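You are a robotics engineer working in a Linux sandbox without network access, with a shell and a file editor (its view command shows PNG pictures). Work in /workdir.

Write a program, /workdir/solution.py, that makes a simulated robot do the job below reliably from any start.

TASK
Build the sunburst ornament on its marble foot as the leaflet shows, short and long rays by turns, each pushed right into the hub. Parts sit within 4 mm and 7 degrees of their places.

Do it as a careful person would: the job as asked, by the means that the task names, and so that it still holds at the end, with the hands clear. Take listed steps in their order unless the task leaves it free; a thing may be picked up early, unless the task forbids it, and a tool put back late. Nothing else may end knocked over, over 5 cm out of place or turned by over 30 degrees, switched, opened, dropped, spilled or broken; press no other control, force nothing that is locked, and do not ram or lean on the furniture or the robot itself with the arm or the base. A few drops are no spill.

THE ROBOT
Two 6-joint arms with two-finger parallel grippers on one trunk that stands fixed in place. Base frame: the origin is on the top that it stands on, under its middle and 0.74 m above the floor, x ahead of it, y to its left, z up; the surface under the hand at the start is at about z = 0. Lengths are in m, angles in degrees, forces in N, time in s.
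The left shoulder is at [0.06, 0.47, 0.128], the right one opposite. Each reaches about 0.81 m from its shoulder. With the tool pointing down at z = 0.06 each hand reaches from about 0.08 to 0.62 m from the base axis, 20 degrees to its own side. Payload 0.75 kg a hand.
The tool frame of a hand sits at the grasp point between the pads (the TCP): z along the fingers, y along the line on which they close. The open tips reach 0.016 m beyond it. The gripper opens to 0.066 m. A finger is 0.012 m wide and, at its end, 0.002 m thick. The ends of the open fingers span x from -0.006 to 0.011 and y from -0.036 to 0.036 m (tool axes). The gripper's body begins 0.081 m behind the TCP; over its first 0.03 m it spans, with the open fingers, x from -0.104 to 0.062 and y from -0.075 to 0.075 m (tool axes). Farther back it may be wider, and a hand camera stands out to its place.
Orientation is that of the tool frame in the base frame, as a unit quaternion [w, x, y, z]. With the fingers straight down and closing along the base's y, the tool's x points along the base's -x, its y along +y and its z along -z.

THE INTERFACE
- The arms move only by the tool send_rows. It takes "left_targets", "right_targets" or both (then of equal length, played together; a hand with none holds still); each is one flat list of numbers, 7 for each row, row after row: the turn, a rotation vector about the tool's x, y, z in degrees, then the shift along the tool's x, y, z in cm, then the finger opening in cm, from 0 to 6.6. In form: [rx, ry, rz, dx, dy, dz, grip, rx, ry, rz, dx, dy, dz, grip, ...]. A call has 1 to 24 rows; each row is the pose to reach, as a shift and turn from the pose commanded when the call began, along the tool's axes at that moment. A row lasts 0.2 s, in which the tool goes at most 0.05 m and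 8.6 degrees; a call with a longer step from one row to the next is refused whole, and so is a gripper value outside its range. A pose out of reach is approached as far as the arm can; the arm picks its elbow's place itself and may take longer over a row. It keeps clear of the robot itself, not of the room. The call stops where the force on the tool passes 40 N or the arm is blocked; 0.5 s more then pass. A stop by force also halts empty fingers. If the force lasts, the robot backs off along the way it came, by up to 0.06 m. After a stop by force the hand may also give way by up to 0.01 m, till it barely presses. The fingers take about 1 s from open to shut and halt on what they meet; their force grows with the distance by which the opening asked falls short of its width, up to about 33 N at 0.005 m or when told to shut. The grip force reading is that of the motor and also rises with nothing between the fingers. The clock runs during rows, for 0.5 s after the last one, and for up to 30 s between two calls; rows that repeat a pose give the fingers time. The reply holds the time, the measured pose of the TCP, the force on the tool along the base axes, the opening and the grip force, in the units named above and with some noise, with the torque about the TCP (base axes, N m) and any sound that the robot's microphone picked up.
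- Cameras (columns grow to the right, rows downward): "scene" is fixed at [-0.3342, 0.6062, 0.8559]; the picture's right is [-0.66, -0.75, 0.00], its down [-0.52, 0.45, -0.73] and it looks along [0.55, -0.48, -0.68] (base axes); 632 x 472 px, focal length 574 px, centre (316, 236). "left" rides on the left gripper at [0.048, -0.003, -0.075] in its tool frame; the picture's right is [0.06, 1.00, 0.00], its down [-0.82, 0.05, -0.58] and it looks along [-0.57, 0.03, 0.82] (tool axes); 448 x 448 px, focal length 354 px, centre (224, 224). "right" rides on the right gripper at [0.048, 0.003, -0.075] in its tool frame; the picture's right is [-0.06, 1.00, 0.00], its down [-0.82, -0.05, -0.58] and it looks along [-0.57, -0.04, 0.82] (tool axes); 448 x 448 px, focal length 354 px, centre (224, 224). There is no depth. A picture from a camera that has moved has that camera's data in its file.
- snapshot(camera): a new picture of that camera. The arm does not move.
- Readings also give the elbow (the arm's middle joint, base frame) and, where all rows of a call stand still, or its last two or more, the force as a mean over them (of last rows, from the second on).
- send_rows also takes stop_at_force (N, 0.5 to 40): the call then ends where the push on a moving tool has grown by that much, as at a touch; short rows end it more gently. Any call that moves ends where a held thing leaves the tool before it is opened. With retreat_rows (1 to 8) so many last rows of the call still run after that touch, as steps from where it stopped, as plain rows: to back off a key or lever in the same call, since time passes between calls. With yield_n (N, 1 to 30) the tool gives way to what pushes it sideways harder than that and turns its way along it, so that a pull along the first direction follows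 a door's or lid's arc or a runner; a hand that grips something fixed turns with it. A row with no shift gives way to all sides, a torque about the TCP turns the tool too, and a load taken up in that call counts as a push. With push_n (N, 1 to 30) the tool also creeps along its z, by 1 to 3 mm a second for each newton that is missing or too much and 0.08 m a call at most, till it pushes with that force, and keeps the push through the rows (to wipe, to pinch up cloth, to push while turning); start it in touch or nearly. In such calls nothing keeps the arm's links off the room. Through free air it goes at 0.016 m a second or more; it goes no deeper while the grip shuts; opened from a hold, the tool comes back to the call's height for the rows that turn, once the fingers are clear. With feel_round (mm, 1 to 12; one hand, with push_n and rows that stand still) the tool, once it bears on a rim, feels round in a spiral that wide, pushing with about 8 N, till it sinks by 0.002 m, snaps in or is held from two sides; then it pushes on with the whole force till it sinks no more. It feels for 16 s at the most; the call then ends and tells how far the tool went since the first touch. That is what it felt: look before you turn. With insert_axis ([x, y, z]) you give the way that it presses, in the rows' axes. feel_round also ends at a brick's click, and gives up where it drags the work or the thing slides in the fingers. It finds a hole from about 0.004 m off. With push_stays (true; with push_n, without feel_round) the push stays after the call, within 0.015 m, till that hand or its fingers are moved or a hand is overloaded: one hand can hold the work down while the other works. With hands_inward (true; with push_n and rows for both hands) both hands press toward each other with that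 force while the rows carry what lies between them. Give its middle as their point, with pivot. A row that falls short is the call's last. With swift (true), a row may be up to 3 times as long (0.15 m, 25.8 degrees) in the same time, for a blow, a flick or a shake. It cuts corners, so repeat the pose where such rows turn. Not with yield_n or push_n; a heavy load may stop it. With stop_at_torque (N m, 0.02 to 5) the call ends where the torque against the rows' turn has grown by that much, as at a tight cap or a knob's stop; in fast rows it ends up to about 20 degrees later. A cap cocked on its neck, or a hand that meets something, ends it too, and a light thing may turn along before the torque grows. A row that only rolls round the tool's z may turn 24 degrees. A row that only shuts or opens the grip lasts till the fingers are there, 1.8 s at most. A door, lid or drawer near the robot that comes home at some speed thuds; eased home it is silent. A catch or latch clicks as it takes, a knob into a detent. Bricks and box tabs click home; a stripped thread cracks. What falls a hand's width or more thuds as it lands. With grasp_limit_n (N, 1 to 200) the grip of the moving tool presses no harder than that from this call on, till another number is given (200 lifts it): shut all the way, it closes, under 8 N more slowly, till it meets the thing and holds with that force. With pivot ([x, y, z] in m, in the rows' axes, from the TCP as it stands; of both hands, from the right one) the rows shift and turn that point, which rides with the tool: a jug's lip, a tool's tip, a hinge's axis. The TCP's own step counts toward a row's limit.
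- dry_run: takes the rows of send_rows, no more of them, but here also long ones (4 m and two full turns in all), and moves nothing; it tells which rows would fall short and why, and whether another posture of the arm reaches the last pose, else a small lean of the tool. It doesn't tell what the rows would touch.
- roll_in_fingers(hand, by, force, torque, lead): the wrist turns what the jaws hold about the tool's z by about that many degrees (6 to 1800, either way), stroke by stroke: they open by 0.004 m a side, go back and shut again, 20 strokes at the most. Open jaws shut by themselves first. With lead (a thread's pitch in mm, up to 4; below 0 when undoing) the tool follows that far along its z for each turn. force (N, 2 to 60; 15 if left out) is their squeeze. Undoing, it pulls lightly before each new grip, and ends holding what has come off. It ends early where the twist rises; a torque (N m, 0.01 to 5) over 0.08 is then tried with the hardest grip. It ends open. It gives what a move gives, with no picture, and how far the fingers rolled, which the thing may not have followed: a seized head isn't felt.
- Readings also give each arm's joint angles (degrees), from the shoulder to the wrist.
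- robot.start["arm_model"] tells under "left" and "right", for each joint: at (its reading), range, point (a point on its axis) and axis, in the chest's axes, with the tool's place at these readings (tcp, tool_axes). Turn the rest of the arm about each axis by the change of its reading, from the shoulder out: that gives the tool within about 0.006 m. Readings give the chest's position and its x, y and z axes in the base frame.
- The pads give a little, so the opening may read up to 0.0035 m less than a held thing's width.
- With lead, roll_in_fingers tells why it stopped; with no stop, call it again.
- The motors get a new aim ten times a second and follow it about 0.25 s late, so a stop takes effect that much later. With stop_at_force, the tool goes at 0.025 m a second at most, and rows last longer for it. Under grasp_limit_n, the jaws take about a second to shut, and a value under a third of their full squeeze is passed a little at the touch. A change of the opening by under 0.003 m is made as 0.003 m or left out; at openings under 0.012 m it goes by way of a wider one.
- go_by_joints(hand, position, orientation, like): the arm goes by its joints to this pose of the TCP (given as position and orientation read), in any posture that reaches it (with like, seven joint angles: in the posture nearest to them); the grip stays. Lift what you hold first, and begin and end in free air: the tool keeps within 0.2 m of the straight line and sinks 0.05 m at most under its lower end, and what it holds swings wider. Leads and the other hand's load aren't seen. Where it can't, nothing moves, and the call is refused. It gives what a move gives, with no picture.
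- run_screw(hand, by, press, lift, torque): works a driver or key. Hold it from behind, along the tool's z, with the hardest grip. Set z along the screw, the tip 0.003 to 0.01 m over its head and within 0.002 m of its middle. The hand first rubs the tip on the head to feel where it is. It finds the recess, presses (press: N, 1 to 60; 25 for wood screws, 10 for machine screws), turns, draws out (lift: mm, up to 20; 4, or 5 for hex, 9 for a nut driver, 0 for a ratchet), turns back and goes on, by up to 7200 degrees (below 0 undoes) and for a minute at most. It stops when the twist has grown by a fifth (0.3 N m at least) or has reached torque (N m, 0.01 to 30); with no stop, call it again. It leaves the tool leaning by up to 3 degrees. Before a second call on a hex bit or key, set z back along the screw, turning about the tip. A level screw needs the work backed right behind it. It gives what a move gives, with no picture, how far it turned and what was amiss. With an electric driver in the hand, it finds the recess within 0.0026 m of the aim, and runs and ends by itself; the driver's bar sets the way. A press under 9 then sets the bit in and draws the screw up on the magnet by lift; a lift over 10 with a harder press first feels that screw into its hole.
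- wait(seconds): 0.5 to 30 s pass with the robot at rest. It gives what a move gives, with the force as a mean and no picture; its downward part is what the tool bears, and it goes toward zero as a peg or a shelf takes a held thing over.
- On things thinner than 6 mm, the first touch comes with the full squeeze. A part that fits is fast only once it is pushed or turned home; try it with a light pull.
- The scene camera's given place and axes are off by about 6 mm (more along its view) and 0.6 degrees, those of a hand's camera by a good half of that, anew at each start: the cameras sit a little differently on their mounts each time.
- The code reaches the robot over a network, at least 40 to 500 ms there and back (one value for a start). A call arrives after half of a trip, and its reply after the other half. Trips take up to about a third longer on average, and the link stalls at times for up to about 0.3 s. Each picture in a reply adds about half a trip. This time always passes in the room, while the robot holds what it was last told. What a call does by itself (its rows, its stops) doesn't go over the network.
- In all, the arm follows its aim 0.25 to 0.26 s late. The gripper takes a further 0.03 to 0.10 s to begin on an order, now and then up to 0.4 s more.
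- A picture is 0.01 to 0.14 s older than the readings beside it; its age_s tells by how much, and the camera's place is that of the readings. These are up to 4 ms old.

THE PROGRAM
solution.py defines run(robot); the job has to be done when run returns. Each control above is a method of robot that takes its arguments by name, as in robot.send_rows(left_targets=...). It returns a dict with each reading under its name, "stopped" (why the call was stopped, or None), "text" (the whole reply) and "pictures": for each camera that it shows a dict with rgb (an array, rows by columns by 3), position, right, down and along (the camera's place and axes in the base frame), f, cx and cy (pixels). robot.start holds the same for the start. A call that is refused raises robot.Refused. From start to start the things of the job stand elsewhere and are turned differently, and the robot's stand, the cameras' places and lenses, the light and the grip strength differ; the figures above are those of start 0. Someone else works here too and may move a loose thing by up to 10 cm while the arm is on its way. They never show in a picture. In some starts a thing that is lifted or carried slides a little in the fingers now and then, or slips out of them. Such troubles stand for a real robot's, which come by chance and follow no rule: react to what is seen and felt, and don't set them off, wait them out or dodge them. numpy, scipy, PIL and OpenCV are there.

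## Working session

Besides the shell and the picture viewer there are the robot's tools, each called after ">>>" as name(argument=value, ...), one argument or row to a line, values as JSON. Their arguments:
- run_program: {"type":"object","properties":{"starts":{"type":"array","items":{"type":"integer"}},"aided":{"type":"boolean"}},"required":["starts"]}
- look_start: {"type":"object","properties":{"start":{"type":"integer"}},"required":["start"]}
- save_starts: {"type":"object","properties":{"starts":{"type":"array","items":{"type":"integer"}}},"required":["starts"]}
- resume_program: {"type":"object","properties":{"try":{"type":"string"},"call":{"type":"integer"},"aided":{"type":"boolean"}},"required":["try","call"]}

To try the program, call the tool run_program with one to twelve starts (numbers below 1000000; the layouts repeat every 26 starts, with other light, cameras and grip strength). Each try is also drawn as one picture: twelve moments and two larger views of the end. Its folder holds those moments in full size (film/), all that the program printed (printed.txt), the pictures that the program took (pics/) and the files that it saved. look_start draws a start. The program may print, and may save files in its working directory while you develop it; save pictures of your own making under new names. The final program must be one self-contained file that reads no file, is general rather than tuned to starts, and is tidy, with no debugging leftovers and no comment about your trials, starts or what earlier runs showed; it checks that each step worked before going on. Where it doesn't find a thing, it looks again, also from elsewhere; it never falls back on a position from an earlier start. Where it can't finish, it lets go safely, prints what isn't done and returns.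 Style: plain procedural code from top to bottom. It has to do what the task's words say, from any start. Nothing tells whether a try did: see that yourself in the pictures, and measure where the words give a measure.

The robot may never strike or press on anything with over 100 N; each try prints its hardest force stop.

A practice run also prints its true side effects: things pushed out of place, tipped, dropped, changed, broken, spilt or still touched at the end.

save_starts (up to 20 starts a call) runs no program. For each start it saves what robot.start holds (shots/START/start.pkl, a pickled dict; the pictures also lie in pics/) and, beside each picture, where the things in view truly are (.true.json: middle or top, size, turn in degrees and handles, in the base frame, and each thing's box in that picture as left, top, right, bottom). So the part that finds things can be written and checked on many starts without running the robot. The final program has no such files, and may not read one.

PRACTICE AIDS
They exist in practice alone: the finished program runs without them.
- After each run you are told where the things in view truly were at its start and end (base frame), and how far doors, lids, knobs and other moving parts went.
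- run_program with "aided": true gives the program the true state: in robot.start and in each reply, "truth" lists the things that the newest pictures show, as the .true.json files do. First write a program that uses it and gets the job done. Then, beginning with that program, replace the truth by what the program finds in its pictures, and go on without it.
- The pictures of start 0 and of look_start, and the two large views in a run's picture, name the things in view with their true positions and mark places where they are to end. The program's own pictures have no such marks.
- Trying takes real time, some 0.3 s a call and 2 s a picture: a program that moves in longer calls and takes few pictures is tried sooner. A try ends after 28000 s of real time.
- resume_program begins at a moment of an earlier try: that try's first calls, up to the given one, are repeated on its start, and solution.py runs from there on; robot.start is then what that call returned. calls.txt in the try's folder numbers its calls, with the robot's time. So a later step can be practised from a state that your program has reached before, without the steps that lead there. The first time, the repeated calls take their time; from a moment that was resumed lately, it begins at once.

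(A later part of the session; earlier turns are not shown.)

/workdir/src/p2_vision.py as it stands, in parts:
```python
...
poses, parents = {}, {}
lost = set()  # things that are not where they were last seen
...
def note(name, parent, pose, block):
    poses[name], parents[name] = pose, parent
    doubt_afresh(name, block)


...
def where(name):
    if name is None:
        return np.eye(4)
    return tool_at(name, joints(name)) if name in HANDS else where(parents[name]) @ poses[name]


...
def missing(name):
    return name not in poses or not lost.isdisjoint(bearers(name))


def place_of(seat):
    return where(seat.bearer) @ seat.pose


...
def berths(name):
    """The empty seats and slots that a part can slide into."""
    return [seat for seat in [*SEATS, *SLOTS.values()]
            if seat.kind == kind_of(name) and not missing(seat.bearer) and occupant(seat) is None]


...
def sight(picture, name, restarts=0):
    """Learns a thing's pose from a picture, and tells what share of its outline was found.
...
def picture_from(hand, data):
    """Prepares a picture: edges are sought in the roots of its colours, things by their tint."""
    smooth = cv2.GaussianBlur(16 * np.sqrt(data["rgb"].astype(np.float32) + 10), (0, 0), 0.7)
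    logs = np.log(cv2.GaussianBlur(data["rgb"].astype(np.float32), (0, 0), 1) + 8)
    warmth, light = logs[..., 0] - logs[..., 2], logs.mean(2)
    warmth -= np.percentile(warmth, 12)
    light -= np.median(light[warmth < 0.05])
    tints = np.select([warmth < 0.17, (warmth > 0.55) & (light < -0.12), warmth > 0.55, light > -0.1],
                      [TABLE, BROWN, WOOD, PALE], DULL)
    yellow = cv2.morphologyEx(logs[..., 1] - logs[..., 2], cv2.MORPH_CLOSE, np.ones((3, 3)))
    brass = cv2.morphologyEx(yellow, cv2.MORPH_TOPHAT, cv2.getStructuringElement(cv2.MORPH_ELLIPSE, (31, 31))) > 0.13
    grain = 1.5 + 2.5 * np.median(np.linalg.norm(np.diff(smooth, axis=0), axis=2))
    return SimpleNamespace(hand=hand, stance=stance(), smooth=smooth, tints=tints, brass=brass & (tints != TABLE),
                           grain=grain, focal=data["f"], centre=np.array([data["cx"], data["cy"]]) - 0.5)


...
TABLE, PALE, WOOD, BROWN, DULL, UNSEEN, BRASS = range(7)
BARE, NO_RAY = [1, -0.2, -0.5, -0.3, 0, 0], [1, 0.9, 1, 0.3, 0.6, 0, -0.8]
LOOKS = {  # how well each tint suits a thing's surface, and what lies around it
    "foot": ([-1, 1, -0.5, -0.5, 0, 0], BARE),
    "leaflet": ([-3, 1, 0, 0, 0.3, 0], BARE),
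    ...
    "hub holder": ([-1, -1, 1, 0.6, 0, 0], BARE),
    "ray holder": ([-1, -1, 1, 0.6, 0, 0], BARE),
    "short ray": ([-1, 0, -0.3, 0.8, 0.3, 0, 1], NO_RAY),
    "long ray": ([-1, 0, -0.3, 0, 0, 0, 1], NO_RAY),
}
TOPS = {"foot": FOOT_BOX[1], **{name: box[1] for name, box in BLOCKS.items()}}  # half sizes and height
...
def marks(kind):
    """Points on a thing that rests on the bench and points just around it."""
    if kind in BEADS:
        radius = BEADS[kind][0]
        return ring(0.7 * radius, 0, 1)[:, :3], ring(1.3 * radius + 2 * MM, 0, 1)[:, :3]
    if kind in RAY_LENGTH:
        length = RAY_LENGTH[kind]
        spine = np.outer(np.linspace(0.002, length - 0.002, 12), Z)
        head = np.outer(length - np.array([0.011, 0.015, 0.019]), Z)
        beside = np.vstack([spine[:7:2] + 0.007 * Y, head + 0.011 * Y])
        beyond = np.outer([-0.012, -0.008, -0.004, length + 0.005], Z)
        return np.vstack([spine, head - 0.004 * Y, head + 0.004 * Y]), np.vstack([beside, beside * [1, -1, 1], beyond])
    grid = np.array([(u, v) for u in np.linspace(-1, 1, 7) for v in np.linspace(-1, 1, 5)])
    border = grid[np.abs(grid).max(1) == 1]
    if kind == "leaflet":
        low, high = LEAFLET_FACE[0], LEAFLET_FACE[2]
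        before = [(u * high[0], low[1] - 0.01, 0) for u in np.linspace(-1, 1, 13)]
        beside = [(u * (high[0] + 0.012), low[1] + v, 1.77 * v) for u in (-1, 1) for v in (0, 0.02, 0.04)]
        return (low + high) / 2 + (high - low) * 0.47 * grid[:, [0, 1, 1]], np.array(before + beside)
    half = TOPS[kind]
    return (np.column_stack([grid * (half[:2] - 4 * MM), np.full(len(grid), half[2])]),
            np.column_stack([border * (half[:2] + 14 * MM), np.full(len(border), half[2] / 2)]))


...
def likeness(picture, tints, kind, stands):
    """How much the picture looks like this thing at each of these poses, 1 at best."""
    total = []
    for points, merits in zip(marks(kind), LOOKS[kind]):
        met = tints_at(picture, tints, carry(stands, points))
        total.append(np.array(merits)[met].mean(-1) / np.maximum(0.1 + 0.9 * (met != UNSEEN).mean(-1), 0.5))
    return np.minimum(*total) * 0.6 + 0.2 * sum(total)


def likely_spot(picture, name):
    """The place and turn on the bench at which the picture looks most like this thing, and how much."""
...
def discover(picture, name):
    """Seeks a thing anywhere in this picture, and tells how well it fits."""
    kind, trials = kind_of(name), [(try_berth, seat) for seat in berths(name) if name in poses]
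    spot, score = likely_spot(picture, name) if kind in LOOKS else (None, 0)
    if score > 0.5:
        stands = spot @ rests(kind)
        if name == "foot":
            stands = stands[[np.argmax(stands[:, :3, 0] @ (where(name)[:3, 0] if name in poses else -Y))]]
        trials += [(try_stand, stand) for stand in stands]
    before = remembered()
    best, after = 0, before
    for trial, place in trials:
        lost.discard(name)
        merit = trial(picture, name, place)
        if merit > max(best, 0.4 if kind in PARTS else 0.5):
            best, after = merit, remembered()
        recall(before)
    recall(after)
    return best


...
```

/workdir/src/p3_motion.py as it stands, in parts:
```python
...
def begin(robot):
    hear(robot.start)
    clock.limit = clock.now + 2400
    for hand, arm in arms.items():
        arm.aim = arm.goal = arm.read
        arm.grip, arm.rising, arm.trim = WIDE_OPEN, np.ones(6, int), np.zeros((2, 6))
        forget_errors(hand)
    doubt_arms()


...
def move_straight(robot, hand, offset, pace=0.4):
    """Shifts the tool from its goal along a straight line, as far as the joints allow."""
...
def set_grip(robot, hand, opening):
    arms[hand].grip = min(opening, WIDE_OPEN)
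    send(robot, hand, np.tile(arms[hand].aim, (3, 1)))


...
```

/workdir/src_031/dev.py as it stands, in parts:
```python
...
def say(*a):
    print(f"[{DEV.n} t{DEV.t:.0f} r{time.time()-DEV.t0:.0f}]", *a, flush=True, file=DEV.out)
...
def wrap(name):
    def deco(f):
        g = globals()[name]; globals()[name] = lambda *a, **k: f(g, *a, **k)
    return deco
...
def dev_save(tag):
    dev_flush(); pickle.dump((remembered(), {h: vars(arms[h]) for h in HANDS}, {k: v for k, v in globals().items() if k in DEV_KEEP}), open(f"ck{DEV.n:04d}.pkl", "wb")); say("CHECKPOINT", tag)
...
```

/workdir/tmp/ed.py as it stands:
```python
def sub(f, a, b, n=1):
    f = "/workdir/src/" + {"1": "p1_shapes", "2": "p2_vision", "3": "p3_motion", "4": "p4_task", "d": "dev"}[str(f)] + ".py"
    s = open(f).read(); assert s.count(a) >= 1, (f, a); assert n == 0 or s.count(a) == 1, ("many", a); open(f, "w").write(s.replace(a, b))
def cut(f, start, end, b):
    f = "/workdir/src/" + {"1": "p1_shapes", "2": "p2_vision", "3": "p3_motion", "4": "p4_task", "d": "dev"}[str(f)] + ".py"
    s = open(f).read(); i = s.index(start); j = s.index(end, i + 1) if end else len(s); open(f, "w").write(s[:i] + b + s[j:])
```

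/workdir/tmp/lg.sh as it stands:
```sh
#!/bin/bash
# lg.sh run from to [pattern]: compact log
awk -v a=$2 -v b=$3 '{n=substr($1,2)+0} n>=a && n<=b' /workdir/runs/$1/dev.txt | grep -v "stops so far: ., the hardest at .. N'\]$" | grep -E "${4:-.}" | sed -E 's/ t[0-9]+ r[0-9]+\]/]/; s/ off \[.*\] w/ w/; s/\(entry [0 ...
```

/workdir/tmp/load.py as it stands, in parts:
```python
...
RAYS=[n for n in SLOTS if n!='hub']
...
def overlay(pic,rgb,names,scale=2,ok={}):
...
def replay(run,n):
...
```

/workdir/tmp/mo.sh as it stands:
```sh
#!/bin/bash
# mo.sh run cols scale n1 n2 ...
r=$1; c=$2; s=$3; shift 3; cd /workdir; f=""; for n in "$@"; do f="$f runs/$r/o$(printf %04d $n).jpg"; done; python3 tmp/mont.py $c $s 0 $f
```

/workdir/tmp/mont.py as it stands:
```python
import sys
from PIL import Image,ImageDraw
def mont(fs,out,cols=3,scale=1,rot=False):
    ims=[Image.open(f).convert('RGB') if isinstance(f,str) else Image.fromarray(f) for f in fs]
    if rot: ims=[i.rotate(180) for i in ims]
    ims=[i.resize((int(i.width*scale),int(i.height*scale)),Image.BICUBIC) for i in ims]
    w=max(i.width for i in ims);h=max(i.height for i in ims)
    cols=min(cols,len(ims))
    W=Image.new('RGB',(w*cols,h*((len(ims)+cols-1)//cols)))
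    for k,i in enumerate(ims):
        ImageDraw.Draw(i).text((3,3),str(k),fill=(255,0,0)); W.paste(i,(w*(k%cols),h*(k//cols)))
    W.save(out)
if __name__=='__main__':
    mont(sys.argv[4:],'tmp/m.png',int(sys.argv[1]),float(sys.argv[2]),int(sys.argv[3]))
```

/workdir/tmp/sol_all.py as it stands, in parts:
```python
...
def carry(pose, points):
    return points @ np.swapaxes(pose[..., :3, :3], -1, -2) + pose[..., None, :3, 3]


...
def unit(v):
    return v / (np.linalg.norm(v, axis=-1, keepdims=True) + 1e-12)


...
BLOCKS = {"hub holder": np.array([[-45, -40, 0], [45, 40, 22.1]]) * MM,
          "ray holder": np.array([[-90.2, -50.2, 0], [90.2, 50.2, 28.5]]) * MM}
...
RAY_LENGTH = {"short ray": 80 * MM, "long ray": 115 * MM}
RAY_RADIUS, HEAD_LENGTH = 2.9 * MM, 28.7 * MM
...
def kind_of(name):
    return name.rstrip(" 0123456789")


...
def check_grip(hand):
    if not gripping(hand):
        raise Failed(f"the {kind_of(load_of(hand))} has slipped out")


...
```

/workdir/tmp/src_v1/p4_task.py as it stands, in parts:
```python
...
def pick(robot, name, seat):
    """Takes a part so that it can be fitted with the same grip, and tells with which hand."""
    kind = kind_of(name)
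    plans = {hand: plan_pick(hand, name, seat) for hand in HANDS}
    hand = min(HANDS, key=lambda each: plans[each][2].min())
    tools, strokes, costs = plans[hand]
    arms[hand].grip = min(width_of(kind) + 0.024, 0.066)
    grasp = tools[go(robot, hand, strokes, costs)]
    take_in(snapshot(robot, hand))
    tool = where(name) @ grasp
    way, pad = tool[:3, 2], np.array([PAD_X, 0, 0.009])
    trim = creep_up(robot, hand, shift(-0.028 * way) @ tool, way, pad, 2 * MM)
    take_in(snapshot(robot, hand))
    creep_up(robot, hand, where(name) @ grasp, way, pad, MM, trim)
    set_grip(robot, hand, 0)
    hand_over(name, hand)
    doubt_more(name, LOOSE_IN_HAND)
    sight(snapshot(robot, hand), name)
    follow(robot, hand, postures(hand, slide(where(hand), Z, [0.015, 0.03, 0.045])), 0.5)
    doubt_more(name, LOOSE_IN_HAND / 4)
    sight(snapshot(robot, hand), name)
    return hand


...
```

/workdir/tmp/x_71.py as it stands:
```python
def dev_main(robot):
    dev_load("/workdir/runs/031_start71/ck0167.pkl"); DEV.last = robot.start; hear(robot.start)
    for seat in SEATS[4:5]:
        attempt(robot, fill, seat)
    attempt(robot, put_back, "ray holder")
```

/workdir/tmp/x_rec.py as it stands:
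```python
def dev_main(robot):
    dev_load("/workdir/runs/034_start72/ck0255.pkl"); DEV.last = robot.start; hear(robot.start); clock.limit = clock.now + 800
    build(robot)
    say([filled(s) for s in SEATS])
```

View /workdir/tmp/m.png

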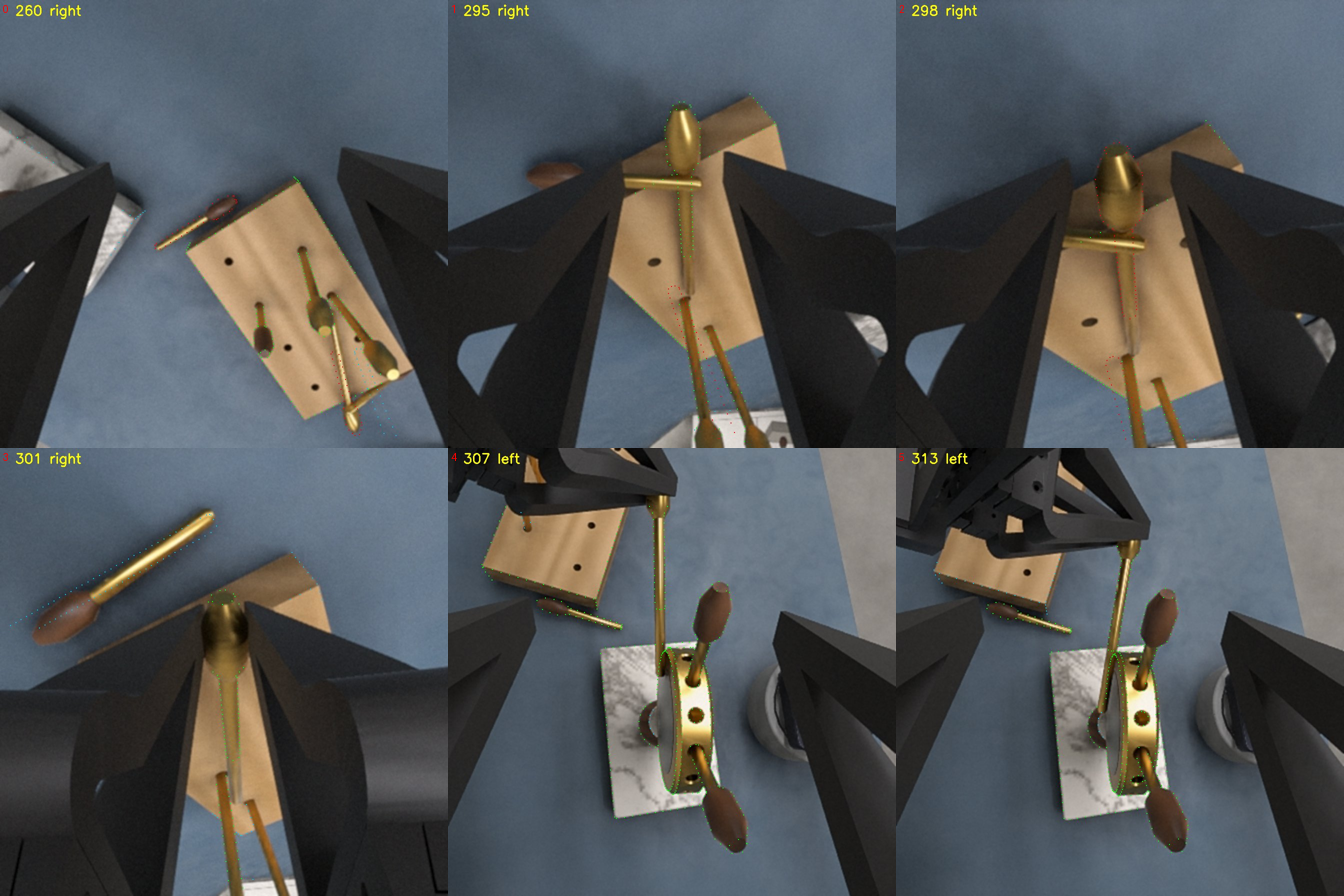

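```bash
cd /workdir/tmp && python3 - <<'E'
from ed import *
cut(2,'''    yellow = cv2.morphologyEx(logs''','''    grain = 1.5''','''    yellow = cv2.morphologyEx(logs[..., 1] - logs[..., 2], cv2.MORPH_CLOSE, np.ones((3, 3)))
    ridges = cv2.morphologyEx(yellow, cv2.MORPH_TOPHAT, cv2.getStructuringElement(cv2.MORPH_ELLIPSE, (31, 31)))
    brass = (ridges > 0.13) & (yellow > np.percentile(yellow, 12) + 0.42)
''')
sub(2,'''brass=brass & (tints != TABLE),
                           grain=grain, focal=data["f"], centre''','''brass=brass, grain=grain,
                           focal=data["f"], centre''')
sub(2,'''BARE, NO_RAY = [1, -0.2, -0.5, -0.3, 0, 0], [1, 0.9, 1, 0.3, 0.6, 0, -0.8]
LOOKS = {  # how well each tint suits a thing's surface, and what lies around it
''','''BARE, METAL, NO_RAY = [1, -0.2, -0.5, -0.3, 0, 0], [-1, 0.5, 0, 0, 0, 0, 1], [1, 0.9, 1, 0.5, 0.6, 0, -0.8]
LOOKS = {  # how well each tint suits each group of a thing's marks
''')
sub(2,'''    "short ray": ([-1, 0, -0.3, 0.8, 0.3, 0, 1], NO_RAY),
    "long ray": ([-1, 0, -0.3, 0, 0, 0, 1], NO_RAY),
''','''    "short ray": (METAL, [-1, 0.3, 0.4, 1, 0.8, 0, -0.5], NO_RAY),
    "long ray": (METAL, METAL, NO_RAY),
''')
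sub(2,'''    """Points on a thing that rests on the bench and points just around it."""''','''    """Points on a resting thing (of a ray, on its shaft and on its head) and points just around it."""''')
cut(2,'''        spine = np.outer(np.linspace(0.002''','''    grid = np.array([(u, v)''','''        shaft = np.outer(np.linspace(0.002, length - HEAD_LENGTH, 10), Z)
        head = np.outer(length - np.array([0.007, 0.011, 0.015, 0.019, 0.023]), Z)
        beside = np.vstack([shaft[::2] + 0.007 * Y, head[1:-1] + 0.011 * Y])
        beyond = np.outer([-0.012, -0.008, -0.004, length + 0.005], Z)
        return (shaft, np.vstack([head, head[1:-1] - 0.004 * Y, head[1:-1] + 0.004 * Y]),
                np.vstack([beside, beside * [1, -1, 1], beyond]))
''')
sub(2,'''    return np.minimum(*total) * 0.6 + 0.2 * sum(total)''','''    return 0.6 * np.min(total, axis=0) + 0.4 * np.mean(total, axis=0)''')
E
cat > t38.py <<'E'
from load import *
ims=[]
L=[('034_start72',208),('034_start72',228),('034_start72',231),('034_start72',252),('034_start72',255),('035_start72',260),('035_start72',291)]
import re
for run in ['031_start71','019_start7']:
    ns=[int(m.group(1)) for m in re.finditer(r'pic (\d+) \w+ .*<discover (?:long|short) ray \d 0\.[4-9]',open(f'/workdir/runs/{run}/dev.txt').read())]
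    print(run,len(ns)); L+=[(run,n) for n in ns[-60::12]]
L=L[:12]
for run,n in L:
    p=replay('/workdir/runs/'+run,n); ok={}
    names=[k for k in RAYS if k in lost or parents[k] is None]; lost.update(names)
    for k in ('ray holder','foot'): missing(k) or sight(p,k)
    for name in names:
        t=time.time(); spot,score=likely_spot(p,name); d=discover(p,name); ok[name]=d>0
        print(n,name,f"{score:.2f} {d:.2f}",carry(spot,np.array([[0,0,RAY_LENGTH[kind_of(name)]/2]]))[0],f"slope {spot[2,2]:.2f} {time.time()-t:.1f}s") if score>0.6 else 0
        if not d: note(name,None,spot,0)
    ims.append(cv2.resize(overlay(p,p.rgb,names,2,ok),(360,360),interpolation=cv2.INTER_AREA))
ims+=[0*ims[0]]*(12-len(ims))
cv2.imwrite('m.png',np.vstack([np.hstack(ims[k:k+4]) for k in (0,4,8)])[...,::-1])
E
python3 t38.py;  W=170 ./lg.sh 035_start72 700 9999 "TROUBLE|PICK|in hand|INSERT|PUTDOWN|grip (left|right) 0|FITTED|PASS|DRAG|dragged \[|SEARCH|ROOM|STOW"
```

```text
031_start71 53
019_start7 0
208 short ray 0 0.99 0.65 [ 0.202 -0.109  0.005] slope 0.06 1.4s
228 long ray 2 0.81 0.52 [ 0.179 -0.297  0.032] slope -0.46 0.9s
231 short ray 0 0.60 0.00 [ 0.191 -0.284  0.033] slope 0.08 1.1s
231 long ray 2 1.00 0.65 [ 0.186 -0.285  0.031] slope 0.00 1.0s
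252 short ray 0 0.99 0.65 [ 0.201 -0.108  0.005] slope 0.06 1.7s
252 short ray 2 0.84 0.50 [ 0.206 -0.252  0.034] slope 0.06 1.6s
252 long ray 2 0.85 0.50 [ 0.18  -0.285  0.031] slope 0.00 1.1s
255 short ray 0 0.90 0.57 [ 0.195 -0.323  0.005] slope 0.06 1.5s
255 short ray 2 0.88 0.54 [ 0.202 -0.111  0.005] slope 0.06 1.6s
255 long ray 2 0.98 0.64 [ 0.184 -0.275  0.032] slope 0.01 1.0s
260 short ray 0 0.94 0.61 [ 0.202 -0.11   0.005] slope 0.06 1.5s
260 short ray 2 0.64 0.00 [ 0.189 -0.27   0.034] slope 0.06 1.5s
260 long ray 2 0.96 0.60 [ 0.179 -0.274  0.032] slope 0.01 0.5s
291 short ray 0 0.76 0.43 [ 0.199 -0.108  0.005] slope 0.06 2.6s
291 long ray 2 0.84 0.89 [ 0.198 -0.247  0.033] slope 0.04 1.9s
210 short ray 0 0.70 0.47 [ 0.314 -0.236  0.024] slope -0.48 1.5s
926 short ray 0 0.88 0.55 [0.198 0.051 0.005] slope 0.06 0.8s
926 short ray 2 0.78 0.44 [ 0.236 -0.07   0.005] slope 0.06 0.8s
1330 short ray 0 0.88 0.54 [ 0.257 -0.021  0.005] slope 0.06 0.5s
1330 short ray 2 0.81 0.47 [0.252 0.007 0.005] slope 0.06 0.5s
7417 long ray 0 0.99 0.65 [ 0.342 -0.184  0.005] slope 0.04 1.6s
7417 long ray 1 0.77 0.00 [0.305 0.089 0.005] slope 0.04 1.6s
7417 long ray 2 0.74 0.45 [0.306 0.089 0.005] slope 0.04 1.7s
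[701] dragged [-16.48 24.79 -0.03] turn 15.3
```

View /workdir/tmp/m.png

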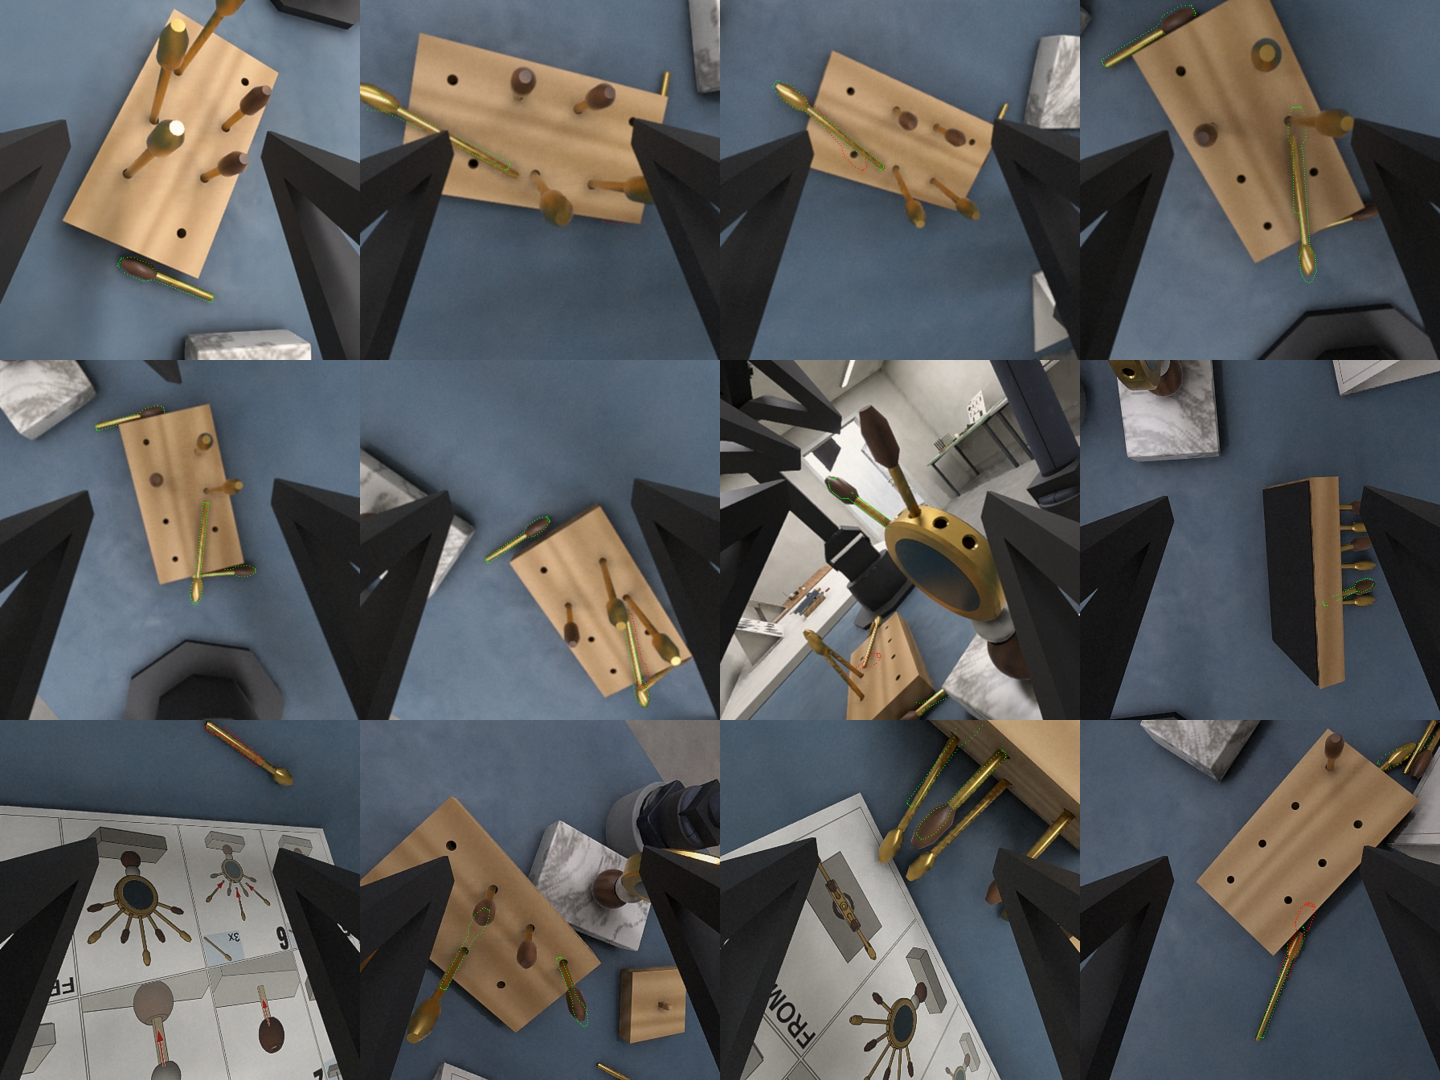

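```bash
cd /workdir/tmp && python3 - <<'E'
from ed import *
sub(2,'(METAL, [-1, 0.3, 0.4, 1, 0.8, 0, -0.5], NO_RAY)','(METAL, [-1, 0.3, 0.1, 1, 0.8, 0, -0.5], NO_RAY)')
sub(2,'''    kind, trials = kind_of(name), [(try_berth, seat) for seat in berths(name) if name in poses]
''','''    kind = kind_of(name)
    trials = [(try_berth, seat) for seat in berths(name) if name in poses
              and (seat.bearer in BLOCKS or np.linalg.norm((place_of(seat) - where(name))[:2, 3]) < 0.04)]
''')
E
cat > x_inj.py <<'E'
INJ = SimpleNamespace(k=None, n=0)
@wrap("pick")
def _(g, robot, hand, name, *a):
    g(robot, hand, name, *a)
    if INJ.k is None:
        r = np.random.default_rng(int(abs(robot.start["left_position"][0] * 1e4 + robot.start["right_position"][1] * 1e4 + robot.start["pictures"]["scene"]["rgb"].sum()) ))
        INJ.k, INJ.off = int(r.integers(1, 8)), np.r_[0.004 * unit(r.normal(size=2)), r.choice([0, 0.01, 0.05])]
    if kind_of(name) in RAY_LENGTH:
        INJ.n += 1
        if INJ.n == INJ.k:
            say("INJECT", name, INJ.off); move_straight(robot, hand, INJ.off)
            set_grip(robot, hand, 0.018); set_grip(robot, hand, 0); dev_save("injected"); check_grip(hand)
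E
cd .. && sed -i 's/clock.now + 2400/clock.now + 1700/' src/p3_motion.py && ./build.sh tmp/x_inj.py; sed -i 's/clock.now + 1700/clock.now + 2400/' src/p3_motion.py
```

```text
2460 solution.py
```

>>> run_program(
  starts=[53,61,62,64],
)

```text
start 53: the program ran to its end; ended at 1700 s after 780 calls; force stops 1, the hardest at 40 N; side effects: none; picture: runs/036_start53/film.png
truly, at the start (base frame, m): large bead middle [0.246, 0.046, 0.016], turned -160.0 degrees; small bead middle [-0.003, 0.292, 0.011], turned -51.0 degrees; round hub middle [0.195, 0.26, 0.064], turned -69.0 degrees; short ray middle [0.191, -0.205, 0.049], turned -101.0 degrees; long ray middle [0.236, -0.239, 0.066], turned -101.0 degrees; short ray middle [0.182, -0.249, 0.049], turned -101.0 degrees; long ray middle [0.227, -0.28, 0.066], turned -101.0 degrees; short ray middle [0.174, -0.292, 0.049], turned -101.0 degrees; long ray middle [0.223, -0.324, 0.066], turned -101.0 degrees; short ray middle [0.165, -0.335, 0.049], turned -101.0 degrees; leaflet middle [0.448, 0.309, 0.133], turned -76.0 degrees; ray holder middle [0.204, -0.275, 0.014], turned -101.0 degrees; hub holder middle [0.195, 0.26, 0.019], turned -69.0 degrees
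truly, at the end (base frame, m): large bead middle [0.14, -0.001, 0.049], turned -176.0 degrees; small bead middle [0.14, -0.001, 0.075], turned 26.0 degrees; round hub middle [0.398, -0.231, 0.009], turned -114.0 degrees; short ray middle [0.191, -0.205, 0.049], turned -101.0 degrees; long ray middle [0.236, -0.239, 0.066], turned -101.0 degrees; short ray middle [0.182, -0.249, 0.049], turned -101.0 degrees; long ray middle [0.227, -0.28, 0.066], turned -101.0 degrees; short ray middle [0.174, -0.292, 0.049], turned -101.0 degrees; long ray middle [0.223, -0.324, 0.066], turned -101.0 degrees; short ray middle [0.165, -0.335, 0.049], turned -101.0 degrees; leaflet middle [0.448, 0.309, 0.133], turned -76.0 degrees; ray holder middle [0.204, -0.275, 0.014], turned -101.0 degrees; hub holder middle [0.194, 0.259, 0.019], turned -70.0 degrees
the right arm stopped: stopped in row 3 (right hand): the force on the tool passed its limit at 40 N (the readings are from after the stop); the commanded pose is now the measured one
the hub doesn't go in
the hub doesn't go in
the hub is nowhere to be seen
no hub is to be found
no hub is to be found
no hub is to be found
no hub is to be found
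no hub is to be found
no hub is to be found
no hub is to be found
no hub is to be found
no hub is to be found
no hub is to be found
Not fitted: hub, short ray in socket 1, short ray in socket -1, short ray in socket 3, short ray in socket -3, long ray in socket 2, long ray in socket -2, long ray in socket 0

start 61: the program ran to its end; ended at 1209 s after 699 calls; force stops 4, the hardest at 40 N; side effects: none; picture: runs/036_start61/film.png
truly, at the start (base frame, m): large bead middle [0.062, 0.174, 0.016], turned 18.0 degrees; small bead middle [0.15, 0.322, 0.011], turned 56.0 degrees; round hub middle [0.219, 0.193, 0.064], turned -95.0 degrees; short ray middle [0.195, -0.203, 0.049], turned -101.0 degrees; long ray middle [0.24, -0.236, 0.066], turned -101.0 degrees; short ray middle [0.187, -0.246, 0.049], turned -101.0 degrees; long ray middle [0.231, -0.277, 0.066], turned -101.0 degrees; short ray middle [0.178, -0.289, 0.049], turned -101.0 degrees; long ray middle [0.227, -0.322, 0.066], turned -101.0 degrees; short ray middle [0.17, -0.333, 0.049], turned -101.0 degrees; leaflet middle [0.441, 0.281, 0.133], turned -73.0 degrees; hub holder middle [0.219, 0.193, 0.019], turned -95.0 degrees; marble foot middle [0.14, 0.0, 0.053], turned -90.0 degrees; ray holder middle [0.208, -0.273, 0.014], turned -101.0 degrees
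truly, at the end (base frame, m): large bead middle [0.141, 0.0, 0.048], turned 14.0 degrees; small bead middle [0.14, -0.001, 0.075], turned 82.0 degrees; round hub middle [0.14, -0.001, 0.126], turned -90.0 degrees; short ray middle [0.177, -0.291, 0.049], turned 29.0 degrees; long ray middle [0.142, 0.058, 0.176], turned -149.0 degrees; short ray middle [0.141, -0.028, 0.179], turned 139.0 degrees; long ray middle [0.138, -0.004, 0.203], turned 109.0 degrees; short ray middle [0.141, -0.058, 0.141], turned 40.0 degrees; long ray middle [0.141, -0.061, 0.174], turned -144.0 degrees; short ray middle [0.139, 0.024, 0.18], turned -106.0 degrees; leaflet middle [0.441, 0.281, 0.133], turned -73.0 degrees; ray holder middle [0.208, -0.273, 0.014], turned -101.0 degrees; hub holder middle [0.219, 0.193, 0.019], turned -95.0 degrees
the short ray has slipped out
no short ray is in reach
the right arm stopped: stopped in row 6 (right hand): the force on the tool passed its limit at 40 N (the readings are from after the stop); the commanded pose is now the measured one
the right arm stopped: stopped in row 8 (right hand): the force on the tool passed its limit at 40 N (the readings are from after the stop); the commanded pose is now the measured one
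the right arm stopped: stopped in row 8 (right hand): the force on the tool passed its limit at 40 N (the readings are from after the stop); the commanded pose is now the measured one
the right arm stopped: stopped in row 6 (right hand): the force on the tool passed its limit at 40 N (the readings are from after the stop); the commanded pose is now the measured one
the right arm finds no way there
the right arm finds no way there
the right arm finds no way there
the right arm finds no way there
the right arm finds no way there
the right arm finds no way there
Not fitted: short ray in socket -3

start 62: the program ran to its end; ended at 785 s after 450 calls; force stops 0; side effects: none; picture: runs/036_start62/film.png
truly, at the start (base frame, m): large bead middle [0.232, 0.004, 0.016], turned -49.0 degrees; small bead middle [0.306, 0.085, 0.011], turned -100.0 degrees; round hub middle [0.212, 0.267, 0.064], turned -101.0 degrees; short ray middle [0.227, -0.117, 0.049], turned -129.0 degrees; long ray middle [0.251, -0.167, 0.066], turned -129.0 degrees; short ray middle [0.2, -0.151, 0.049], turned -129.0 degrees; long ray middle [0.224, -0.199, 0.066], turned -129.0 degrees; short ray middle [0.172, -0.185, 0.049], turned -129.0 degrees; long ray middle [0.199, -0.237, 0.066], turned -129.0 degrees; short ray middle [0.144, -0.219, 0.049], turned -129.0 degrees; ray holder middle [0.206, -0.184, 0.014], turned -129.0 degrees; marble foot middle [0.14, 0.1, 0.053], turned -90.0 degrees; hub holder middle [0.212, 0.267, 0.019], turned -101.0 degrees; leaflet middle [0.466, 0.413, 0.133], turned -76.0 degrees
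truly, at the end (base frame, m): large bead middle [0.14, 0.1, 0.048], turned -63.0 degrees; small bead middle [0.141, 0.1, 0.075], turned 124.0 degrees; round hub middle [0.14, 0.101, 0.126], turned -90.0 degrees; short ray middle [0.14, 0.076, 0.18], turned -175.0 degrees; long ray middle [0.14, 0.042, 0.176], turned 161.0 degrees; short ray middle [0.14, 0.127, 0.179], turned 159.0 degrees; long ray middle [0.14, 0.102, 0.203], turned 74.0 degrees; short ray middle [0.14, 0.158, 0.141], turned 166.0 degrees; long ray middle [0.142, 0.161, 0.174], turned -172.0 degrees; short ray middle [0.141, 0.043, 0.143], turned -15.0 degrees; leaflet middle [0.466, 0.413, 0.133], turned -76.0 degrees; hub holder middle [0.212, 0.267, 0.019], turned -101.0 degrees; ray holder middle [0.206, -0.184, 0.014], turned -129.0 degrees
the right arm doesn't reach that far
the long ray has slipped out
The ornament is built.

start 64: the program ran to its end; ended at 1047 s after 543 calls; force stops 0; side effects: none; picture: runs/036_start64/film.png
truly, at the start (base frame, m): large bead middle [0.058, 0.274, 0.016], turned -90.0 degrees; small bead middle [0.227, 0.104, 0.011], turned 144.0 degrees; round hub middle [0.221, 0.266, 0.064], turned -85.0 degrees; short ray middle [0.186, -0.16, 0.049], turned -71.0 degrees; long ray middle [0.242, -0.166, 0.066], turned -71.0 degrees; short ray middle [0.201, -0.202, 0.049], turned -71.0 degrees; long ray middle [0.255, -0.206, 0.066], turned -71.0 degrees; short ray middle [0.215, -0.243, 0.049], turned -71.0 degrees; short ray middle [0.229, -0.285, 0.049], turned -71.0 degrees; ray holder middle [0.232, -0.214, 0.014], turned -71.0 degrees; leaflet middle [0.431, 0.32, 0.133], turned -75.0 degrees; hub holder middle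 [0.221, 0.266, 0.019], turned -85.0 degrees; marble foot middle [0.14, 0.0, 0.053], turned -90.0 degrees
truly, at the end (base frame, m): large bead middle [0.14, -0.001, 0.048], turned -55.0 degrees; small bead middle [0.14, 0.0, 0.075], turned 169.0 degrees; round hub middle [0.14, 0.0, 0.126], turned -90.0 degrees; short ray middle [0.141, 0.025, 0.18], turned -138.0 degrees; long ray middle [0.141, 0.059, 0.176], turned -113.0 degrees; short ray middle [0.141, 0.057, 0.143], turned -166.0 degrees; long ray middle [0.14, -0.001, 0.203], turned 149.0 degrees; short ray middle [0.14, -0.058, 0.142], turned 165.0 degrees; long ray middle [0.141, -0.06, 0.175], turned -137.0 degrees; short ray middle [0.141, -0.026, 0.179], turned -49.0 degrees; leaflet middle [0.431, 0.32, 0.133], turned -75.0 degrees; hub holder middle [0.219, 0.266, 0.019], turned -85.0 degrees; ray holder middle [0.231, -0.212, 0.014], turned -71.0 degrees
the right arm finds no way there
the right arm finds no way there
the long ray has slipped out
The ornament is built.
```

```bash
cd /workdir; W=170 tmp/lg.sh 036_start53 85 300 "TROUBLE|PICK|in hand|INSERT|PUTDOWN|grip (left|right) 0|FITTED|PASS|DRAG|SEARCH|ROOM|STOW|go |REPLY|seen|mouth" | head -75
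```

```text
[86] seen [-2.07 -0.49 59.04] tilt 0.5 +-0.33
[87] mouth [-0.87 -1.64 41.63] tilt 0.5 +-0.32 F [0.5, -1.5, 4.6] w 26.7
[88] mouth [-0.4 -0.45 43.93] tilt 0.1 +-0.32 F [0.9, -1.3, 4.7] w 26.7
[90] seen [-0.48 -0.74 43.91] tilt 0.2 +-0.29
[91] mouth [-0.31 0.32 34.39] tilt 0.3 +-0.29 F [2.8, -1.6, 4.6] w 26.7
[92] seen [-0.4 0.28 34.41] tilt 0.3 +-0.25
[93] mouth [ 0.13 -0.13 24.2 ] tilt 0.4 +-0.25 F [1.1, -1.4, 4.8] w 26.7
[94] mouth [-0.36 -0.69 15.06] tilt 0.2 +-0.25 F [2.0, -2.2, 4.4] w 26.7
[95] mouth [-0.33 -0.16 6.23] tilt 0.2 +-0.25 F [1.9, -2.0, 4.4] w 26.7
[96] mouth [ 0.48 -0.07 0.62] tilt 0.1 +-0.25 F [0.7, 2.2, 9.4] w 26.7
[97] seen [ 0.65 -0.22 0.87] tilt 0.0 +-0.35
[101] seen [ 0.7 -0.28 0.83] tilt 0.3 +-0.66
[101] FITTED small bead 0 [ 0.7 -0.28 0.83] True hub [-0.28 0.13 62.4 ] rot [0.18 0.16 0.05]
[101] PICK hub right skew 0
[105] go approach right [ 65. 48. 69. 98. 44. -115.] cost 6.1 best 6.1 of 43
[110] grip right 0 -> 17.6 mm 23.9 N
[112] in hand pad [24.33 0.16 13.46] lean -75 roll -0 w 17.6
[112] INSERT hub right
[114] REPLY stopped in row 3 (right hand): the force on the tool passed its limit at 40 N (the readings are from after the stop); the commanded pose is now the measured o
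[115] TROUBLE Failed('the right arm stopped: stopped in row 3 (right hand): the force on the tool passed its limit at 40 N (the readings are from after the stop); the com
[115] INSERT hub right
[117] mouth [ 0.48 0.04 33.63] tilt 0.7 +-0.53 F [5.3, 11.3, -9.4] w 17.6
[117] go engage right [ 73. -7. 138. 146. 30. -155.] cost 1.6 best 1.6 of 1
[120] go move_to_view left [-47. 35. 92. -79. 100. -40.] cost 3.5 best 3.5 of 73
[122] seen [-3.28 0.39 48.59] tilt 2.0 +-0.31
[123] mouth [ 1.28 0.27 20.51] tilt 0.4 +-0.30 F [1.2, 1.0, 5.5] w 17.6
[124] mouth [ 1.43 -0.65 20.8 ] tilt 0.6 +-0.30 F [0.2, -1.7, 4.1] w 17.6
[125] mouth [ 0.71 0.67 20.82] tilt 0.4 +-0.30 F [1.1, 0.3, 3.8] w 17.6
[126] mouth [-0.24 -0.13 22.27] tilt 0.1 +-0.30 F [0.3, -0.1, 3.5] w 17.6
[128] seen [-0.07 -0.14 22.28] tilt 0.2 +-0.24
[129] mouth [-1.92 -0.1 20.86] tilt 1.1 +-0.25 F [0.1, -2.0, 8.1] w 17.6
[130] mouth [-2.55 0.42 20.78] tilt 0.9 +-0.24 F [2.5, 8.5, -3.7] w 17.6
[131] mouth [ 0.55 -0.07 26.42] tilt 0.7 +-0.25 F [1.6, 2.3, -12.6] w 17.6
[133] go move_to_view left [ -51. 52. 60. -76. 112. -133.] cost 5.5 best 5.5 of 58
[135] seen [-0.16 0.25 28.41] tilt 0.4 +-0.34
[136] mouth [ 0.52 -0. 22.53] tilt 0.3 +-0.34 F [0.6, -0.1, 3.5] w 17.6
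[138] seen [ 0.6 -0.01 22.46] tilt 0.3 +-0.28
[139] mouth [-1.79 0.48 20.69] tilt 1.1 +-0.29 F [0.7, -1.2, 8.2] w 17.6
[140] mouth [-2.51 0.13 20.72] tilt 0.9 +-0.29 F [3.9, 8.7, -3.9] w 17.6
[141] mouth [ 0.83 0.5 26.49] tilt 0.8 +-0.29 F [3.6, 3.8, -9.3] w 17.6
[144] go move_to_view left [-73. -12. 127. -45. 27. -19.] cost 5.9 best 5.9 of 71
[146] seen [-0.58 0.52 29.98] tilt 0.2 +-0.37
[147] mouth [ 0.52 0.38 22.6 ] tilt 0.1 +-0.37 F [-0.3, 0.8, 3.8] w 17.6
[149] seen [ 0.51 0.23 22.5 ] tilt 0.2 +-0.29
[150] mouth [-2.04 -0.29 20.76] tilt 0.9 +-0.29 F [-0.1, -1.5, 8.9] w 17.6
[151] mouth [-1.98 -0.35 20.9 ] tilt 0.7 +-0.29 F [1.4, 7.4, -4.2] w 17.6
[152] mouth [ 0.92 -0.54 26.3 ] tilt 0.7 +-0.29 F [1.9, 2.7, -12.6] w 17.6
[152] TROUBLE Failed("the hub doesn't go in") lost set()
[152] STOW hub
[152] INSERT hub right
[155] mouth [ 2.58 -2.96 29.73] tilt 0.7 +-1.63 F [-7.1, -17.9, 1.1] w 17.6
[155] go engage right [ 68. 52. 57. 85. 40. -100.] cost 1.4 best 1.4 of 1
[158] go move_to_view left [ -7. -1. 138. -50. 76. -155.] cost 3.3 best 3.3 of 32
[160] seen [ 2.14 -3.04 29.47] tilt 0.8 +-0.29
[161] mouth [ 2.45 1.38 15.52] tilt 0.3 +-0.29 F [0.6, -0.9, 3.4] w 17.6
[162] mouth [ 0.07 -0.52 15.32] tilt 0.2 +-0.29 F [3.0, 1.1, 2.6] w 17.6
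[163] mouth [ 0.43 -0.77 15.34] tilt 0.2 +-0.29 F [1.9, 1.4, 0.8] w 17.6
[164] mouth [ 1.53 -0.78 15.5 ] tilt 0.5 +-0.29 F [-3.7, -10.1, 2.3] w 17.6
[166] seen [ 1.67 -0. 15.49] tilt 0.6 +-0.20
[167] mouth [-0.27 -0.03 19.89] tilt 0.3 +-0.20 F [0.6, 1.0, 2.0] w 17.6
[169] seen [ 0.03 -0.06 19.53] tilt 0.3 +-0.22
[170] mouth [-0.23 -1.7 14.7 ] tilt 0.2 +-0.22 F [-6.8, -14.6, 4.7] w 17.6
[171] mouth [-1.7 0.7 15.21] tilt 0.4 +-0.22 F [6.0, 12.1, -6.8] w 17.6
[172] mouth [ 0.43 -3.53 18.01] tilt 0.8 +-0.22 F [2.8, 7.6, -11.4] w 17.6
[175] go move_to_view left [-68. -40. 148. 6. 51. -68.] cost 4.8 best 4.8 of 27
[177] seen [-1.77 -2.68 25.05] tilt 0.3 +-0.29
[178] mouth [-0.29 0.04 18.08] tilt 0.1 +-0.29 F [-1.2, -5.0, 2.0] w 17.6
[180] seen [-0.17 -0. 17.88] tilt 0.2 +-0.20
[181] mouth [-1. 0.27 15.31] tilt 0.6 +-0.20 F [-0.3, -0.6, 4.1] w 17.6
[182] mouth [-1.2 0.16 15.46] tilt 0.3 +-0.20 F [4.9, 12.0, -6.5] w 17.6
[183] mouth [ 1.52 -2.97 16.96] tilt 0.9 +-0.20 F [2.5, 7.6, -11.5] w 17.6
[186] go move_to_view left [ -6. 6. 134. -50. 81. -137.] cost 6.3 best 6.3 of 8
[188] seen [ 0.23 -3.4 23.19] tilt 0.5 +-0.31
[189] mouth [-0.12 -1.08 20.14] tilt 0.1 +-0.31 F [1.2, 0.6, 2.6] w 17.6
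[190] mouth [ 0.46 -0.25 17.46] tilt 0.1 +-0.31 F [-2.0, -5.4, 2.4] w 17.6
```

```bash
cd /workdir && W=150 tmp/lg.sh 036_start61 0 900 "TROUBLE|PICK|INJECT|PUTDOWN|FITTED|PASS|DRAG|SEARCH|ROOM|STOW|go approach|dry" | sed -n '14,70p'
```

```text
[168] PICK short ray 3 right skew 0
[171] go approach right [ -7. -1. 143. 38. 89. -154.] cost 3.0 best 3.0 of 109
[201] FITTED short ray 3 -1 [0.56 0.18 0.15] True hub [ 0.1 0.02 125.48] rot [-0.03 1.27 -0.52]
[201] PICK short ray 2 right skew 0
[204] go approach right [ 57. -31. 142. 0. 60. 2.] cost 1.7 best 1.7 of 505
[231] FITTED short ray 2 3 [ 0.65 -0.48 0.76] True hub [ 0.24 0.52 125.74] rot [-0.06 1.51 0.37]
[231] PICK short ray 0 left skew 0
[237] go approach left [-64. 44. 75. -90. 45. 111.] cost 4.1 best 4.1 of 52
[246] INJECT short ray 0 [ 0. -0. 0.]
[249] TROUBLE Failed('the short ray has slipped out') lost set()
[251] SEARCH short ray 0
[256] ROOM ['short ray 0'] 18 False 21s
[259] TROUBLE Failed('no short ray is in reach') lost set()
[259] ROOM ['short ray 0'] 18 False 22s
[259] PICK short ray 0 right skew 0
[262] go approach right [ 73. -5. 136. 6. 23. 19.] cost 17.3 best 17.3 of 3
[267] TROUBLE Failed('the right arm stopped: stopped in row 6 (right hand): the force on the tool passed its limit at 40 N (the readings are from afte
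[267] ROOM ['short ray 0'] 17.69921636223304 False 22s
[267] PICK short ray 0 right skew 0
[269] go approach right [ 73. -5. 136. 6. 22. 19.] cost 15.7 best 15.7 of 3
[272] TROUBLE Failed('the right arm stopped: stopped in row 8 (right hand): the force on the tool passed its limit at 40 N (the readings are from afte
[272] ROOM ['short ray 0'] 18 False 22s
[272] PICK short ray 0 right skew 0
[274] go approach right [ 73. -5. 136. 6. 23. 19.] cost 16.3 best 16.3 of 3
[277] TROUBLE Failed('the right arm stopped: stopped in row 8 (right hand): the force on the tool passed its limit at 40 N (the readings are from afte
[277] ROOM ['short ray 0'] 18 False 22s
[277] PICK short ray 0 right skew 0
[279] go approach right [ 73. -5. 136. 6. 23. 19.] cost 16.1 best 16.1 of 3
[283] TROUBLE Failed('the right arm stopped: stopped in row 6 (right hand): the force on the tool passed its limit at 40 N (the readings are from afte
[283] PICK long ray 2 right skew 0
[286] go approach right [ 54. -14. 123. -12. 85. 133.] cost 1.7 best 1.7 of 1066
[317] FITTED long ray 2 2 [-0.48 0.29 0.34] True hub [ 1.29 0.41 126.09] rot [-0.47 3.44 0.1 ]
[317] PICK long ray 0 left skew 0
[321] go approach left [ -65. 46. 72. -108. 37. -58.] cost 4.2 best 4.2 of 92
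[348] FITTED long ray 0 -2 [ 0.32 -0.39 0.48] True hub [ 0.41 0.35 125.56] rot [-0.03 1.36 0.03]
[348] PICK long ray 1 right skew 0
[351] go approach right [ 66. 0. 112. -19. 93. 147.] cost 1.9 best 1.9 of 985
[379] FITTED long ray 1 0 [-0.34 0.36 -0.19] True hub [ 0.41 0.52 125.52] rot [0.16 1.41 0.19]
[390] ROOM ['short ray 0'] 18 False 2s
[390] PICK short ray 0 right skew 0
[393] go approach right [ 70. -0. 128. 12. 36. 11.] cost 18.5 best 18.5 of 3
[399] PASS short ray 0 right
[406] go approach left [ -53. 46. 92. -141. 94. -64.] cost 10.7 best 10.7 of 18
[414] PASS short ray 0 left
[420] go approach right [ 34. 4. 87. 44. 94. -33.] cost 10.5 best 10.5 of 571
[432] TROUBLE Failed('the right arm finds no way there') lost set()
[432] PASS short ray 0 right
[438] go approach left [ -36. 12. 100. -61. 55. -153.] cost 10.1 best 10.1 of 49
[448] PASS short ray 0 left
[455] go approach right [ 35. -12. 118. 43. 51. 19.] cost 10.2 best 10.2 of 992
[463] TROUBLE Failed('the right arm finds no way there') lost set()
[463] STOW short ray 0
[491] PICK short ray 0 right skew 0
[494] go approach right [ 48. -31. 141. 7. 62. -8.] cost 8.7 best 8.7 of 770
[500] PASS short ray 0 right
[507] go approach left [-44. 16. 111. -81. 66. 54.] cost 11.0 best 11.0 of 46
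[515] PASS short ray 0 left
```

```bash
cd /workdir && W=200 tmp/lg.sh 036_start53 101 128 "pic|creep|grip|go " | sed -E 's/(foot|sr.|lr.):[0-9.\/]+ ?//g'; tmp/mo.sh 036_start53 3 0.5 109 112 121 122 127 128
```

```text
[101] pic 100 left 
[101] pic 101 right 
[102] grip right 34 -> 34.0 mm 0.0 N
[105] go approach right [ 65. 48. 69. 98. 44. -115.] cost 6.1 best 6.1 of 43
[106] pic 106 right hub:0.74/9 hub:0.73/5 hub:0.72/5
[108] creep 2 calls; miss [ 1.27 -0.13 -0.44] rot [ 0.05 0.11 -0.32]
[109] pic 109 right hub:0.77/9 hub:0.78/4
[110] grip right 0 -> 17.6 mm 23.9 N
[112] pic 112 right hub:0.78/0 hub:0.78/0
[117] go engage right [ 73. -7. 138. 146. 30. -155.] cost 1.6 best 1.6 of 1
[120] grip left 66 -> 65.7 mm 0.2 N
[120] go move_to_view left [-47. 35. 92. -79. 100. -40.] cost 3.5 best 3.5 of 73
[122] pic 121 right hub:0.17/10 hub:0.28/7 hub:0.79/3 hub:0.75/7
[122] pic 122 left hub:0.05/0 hub:0.13/4 hub:0.54/4 hub:0.62/8
[126] creep 4 calls; miss [0.62 0.13 0.45] rot [ 0.07 -0.05 0.12]
[128] pic 127 right hub:0.75/1 hub:0.76/0 hub:0.70/20 hub:0.76/0 hub:0.70/20
[128] pic 128 left hub:0.41/1 hub:0.39/7 hub:0.45/1 hub:0.41/8 hub:0.45/2
```

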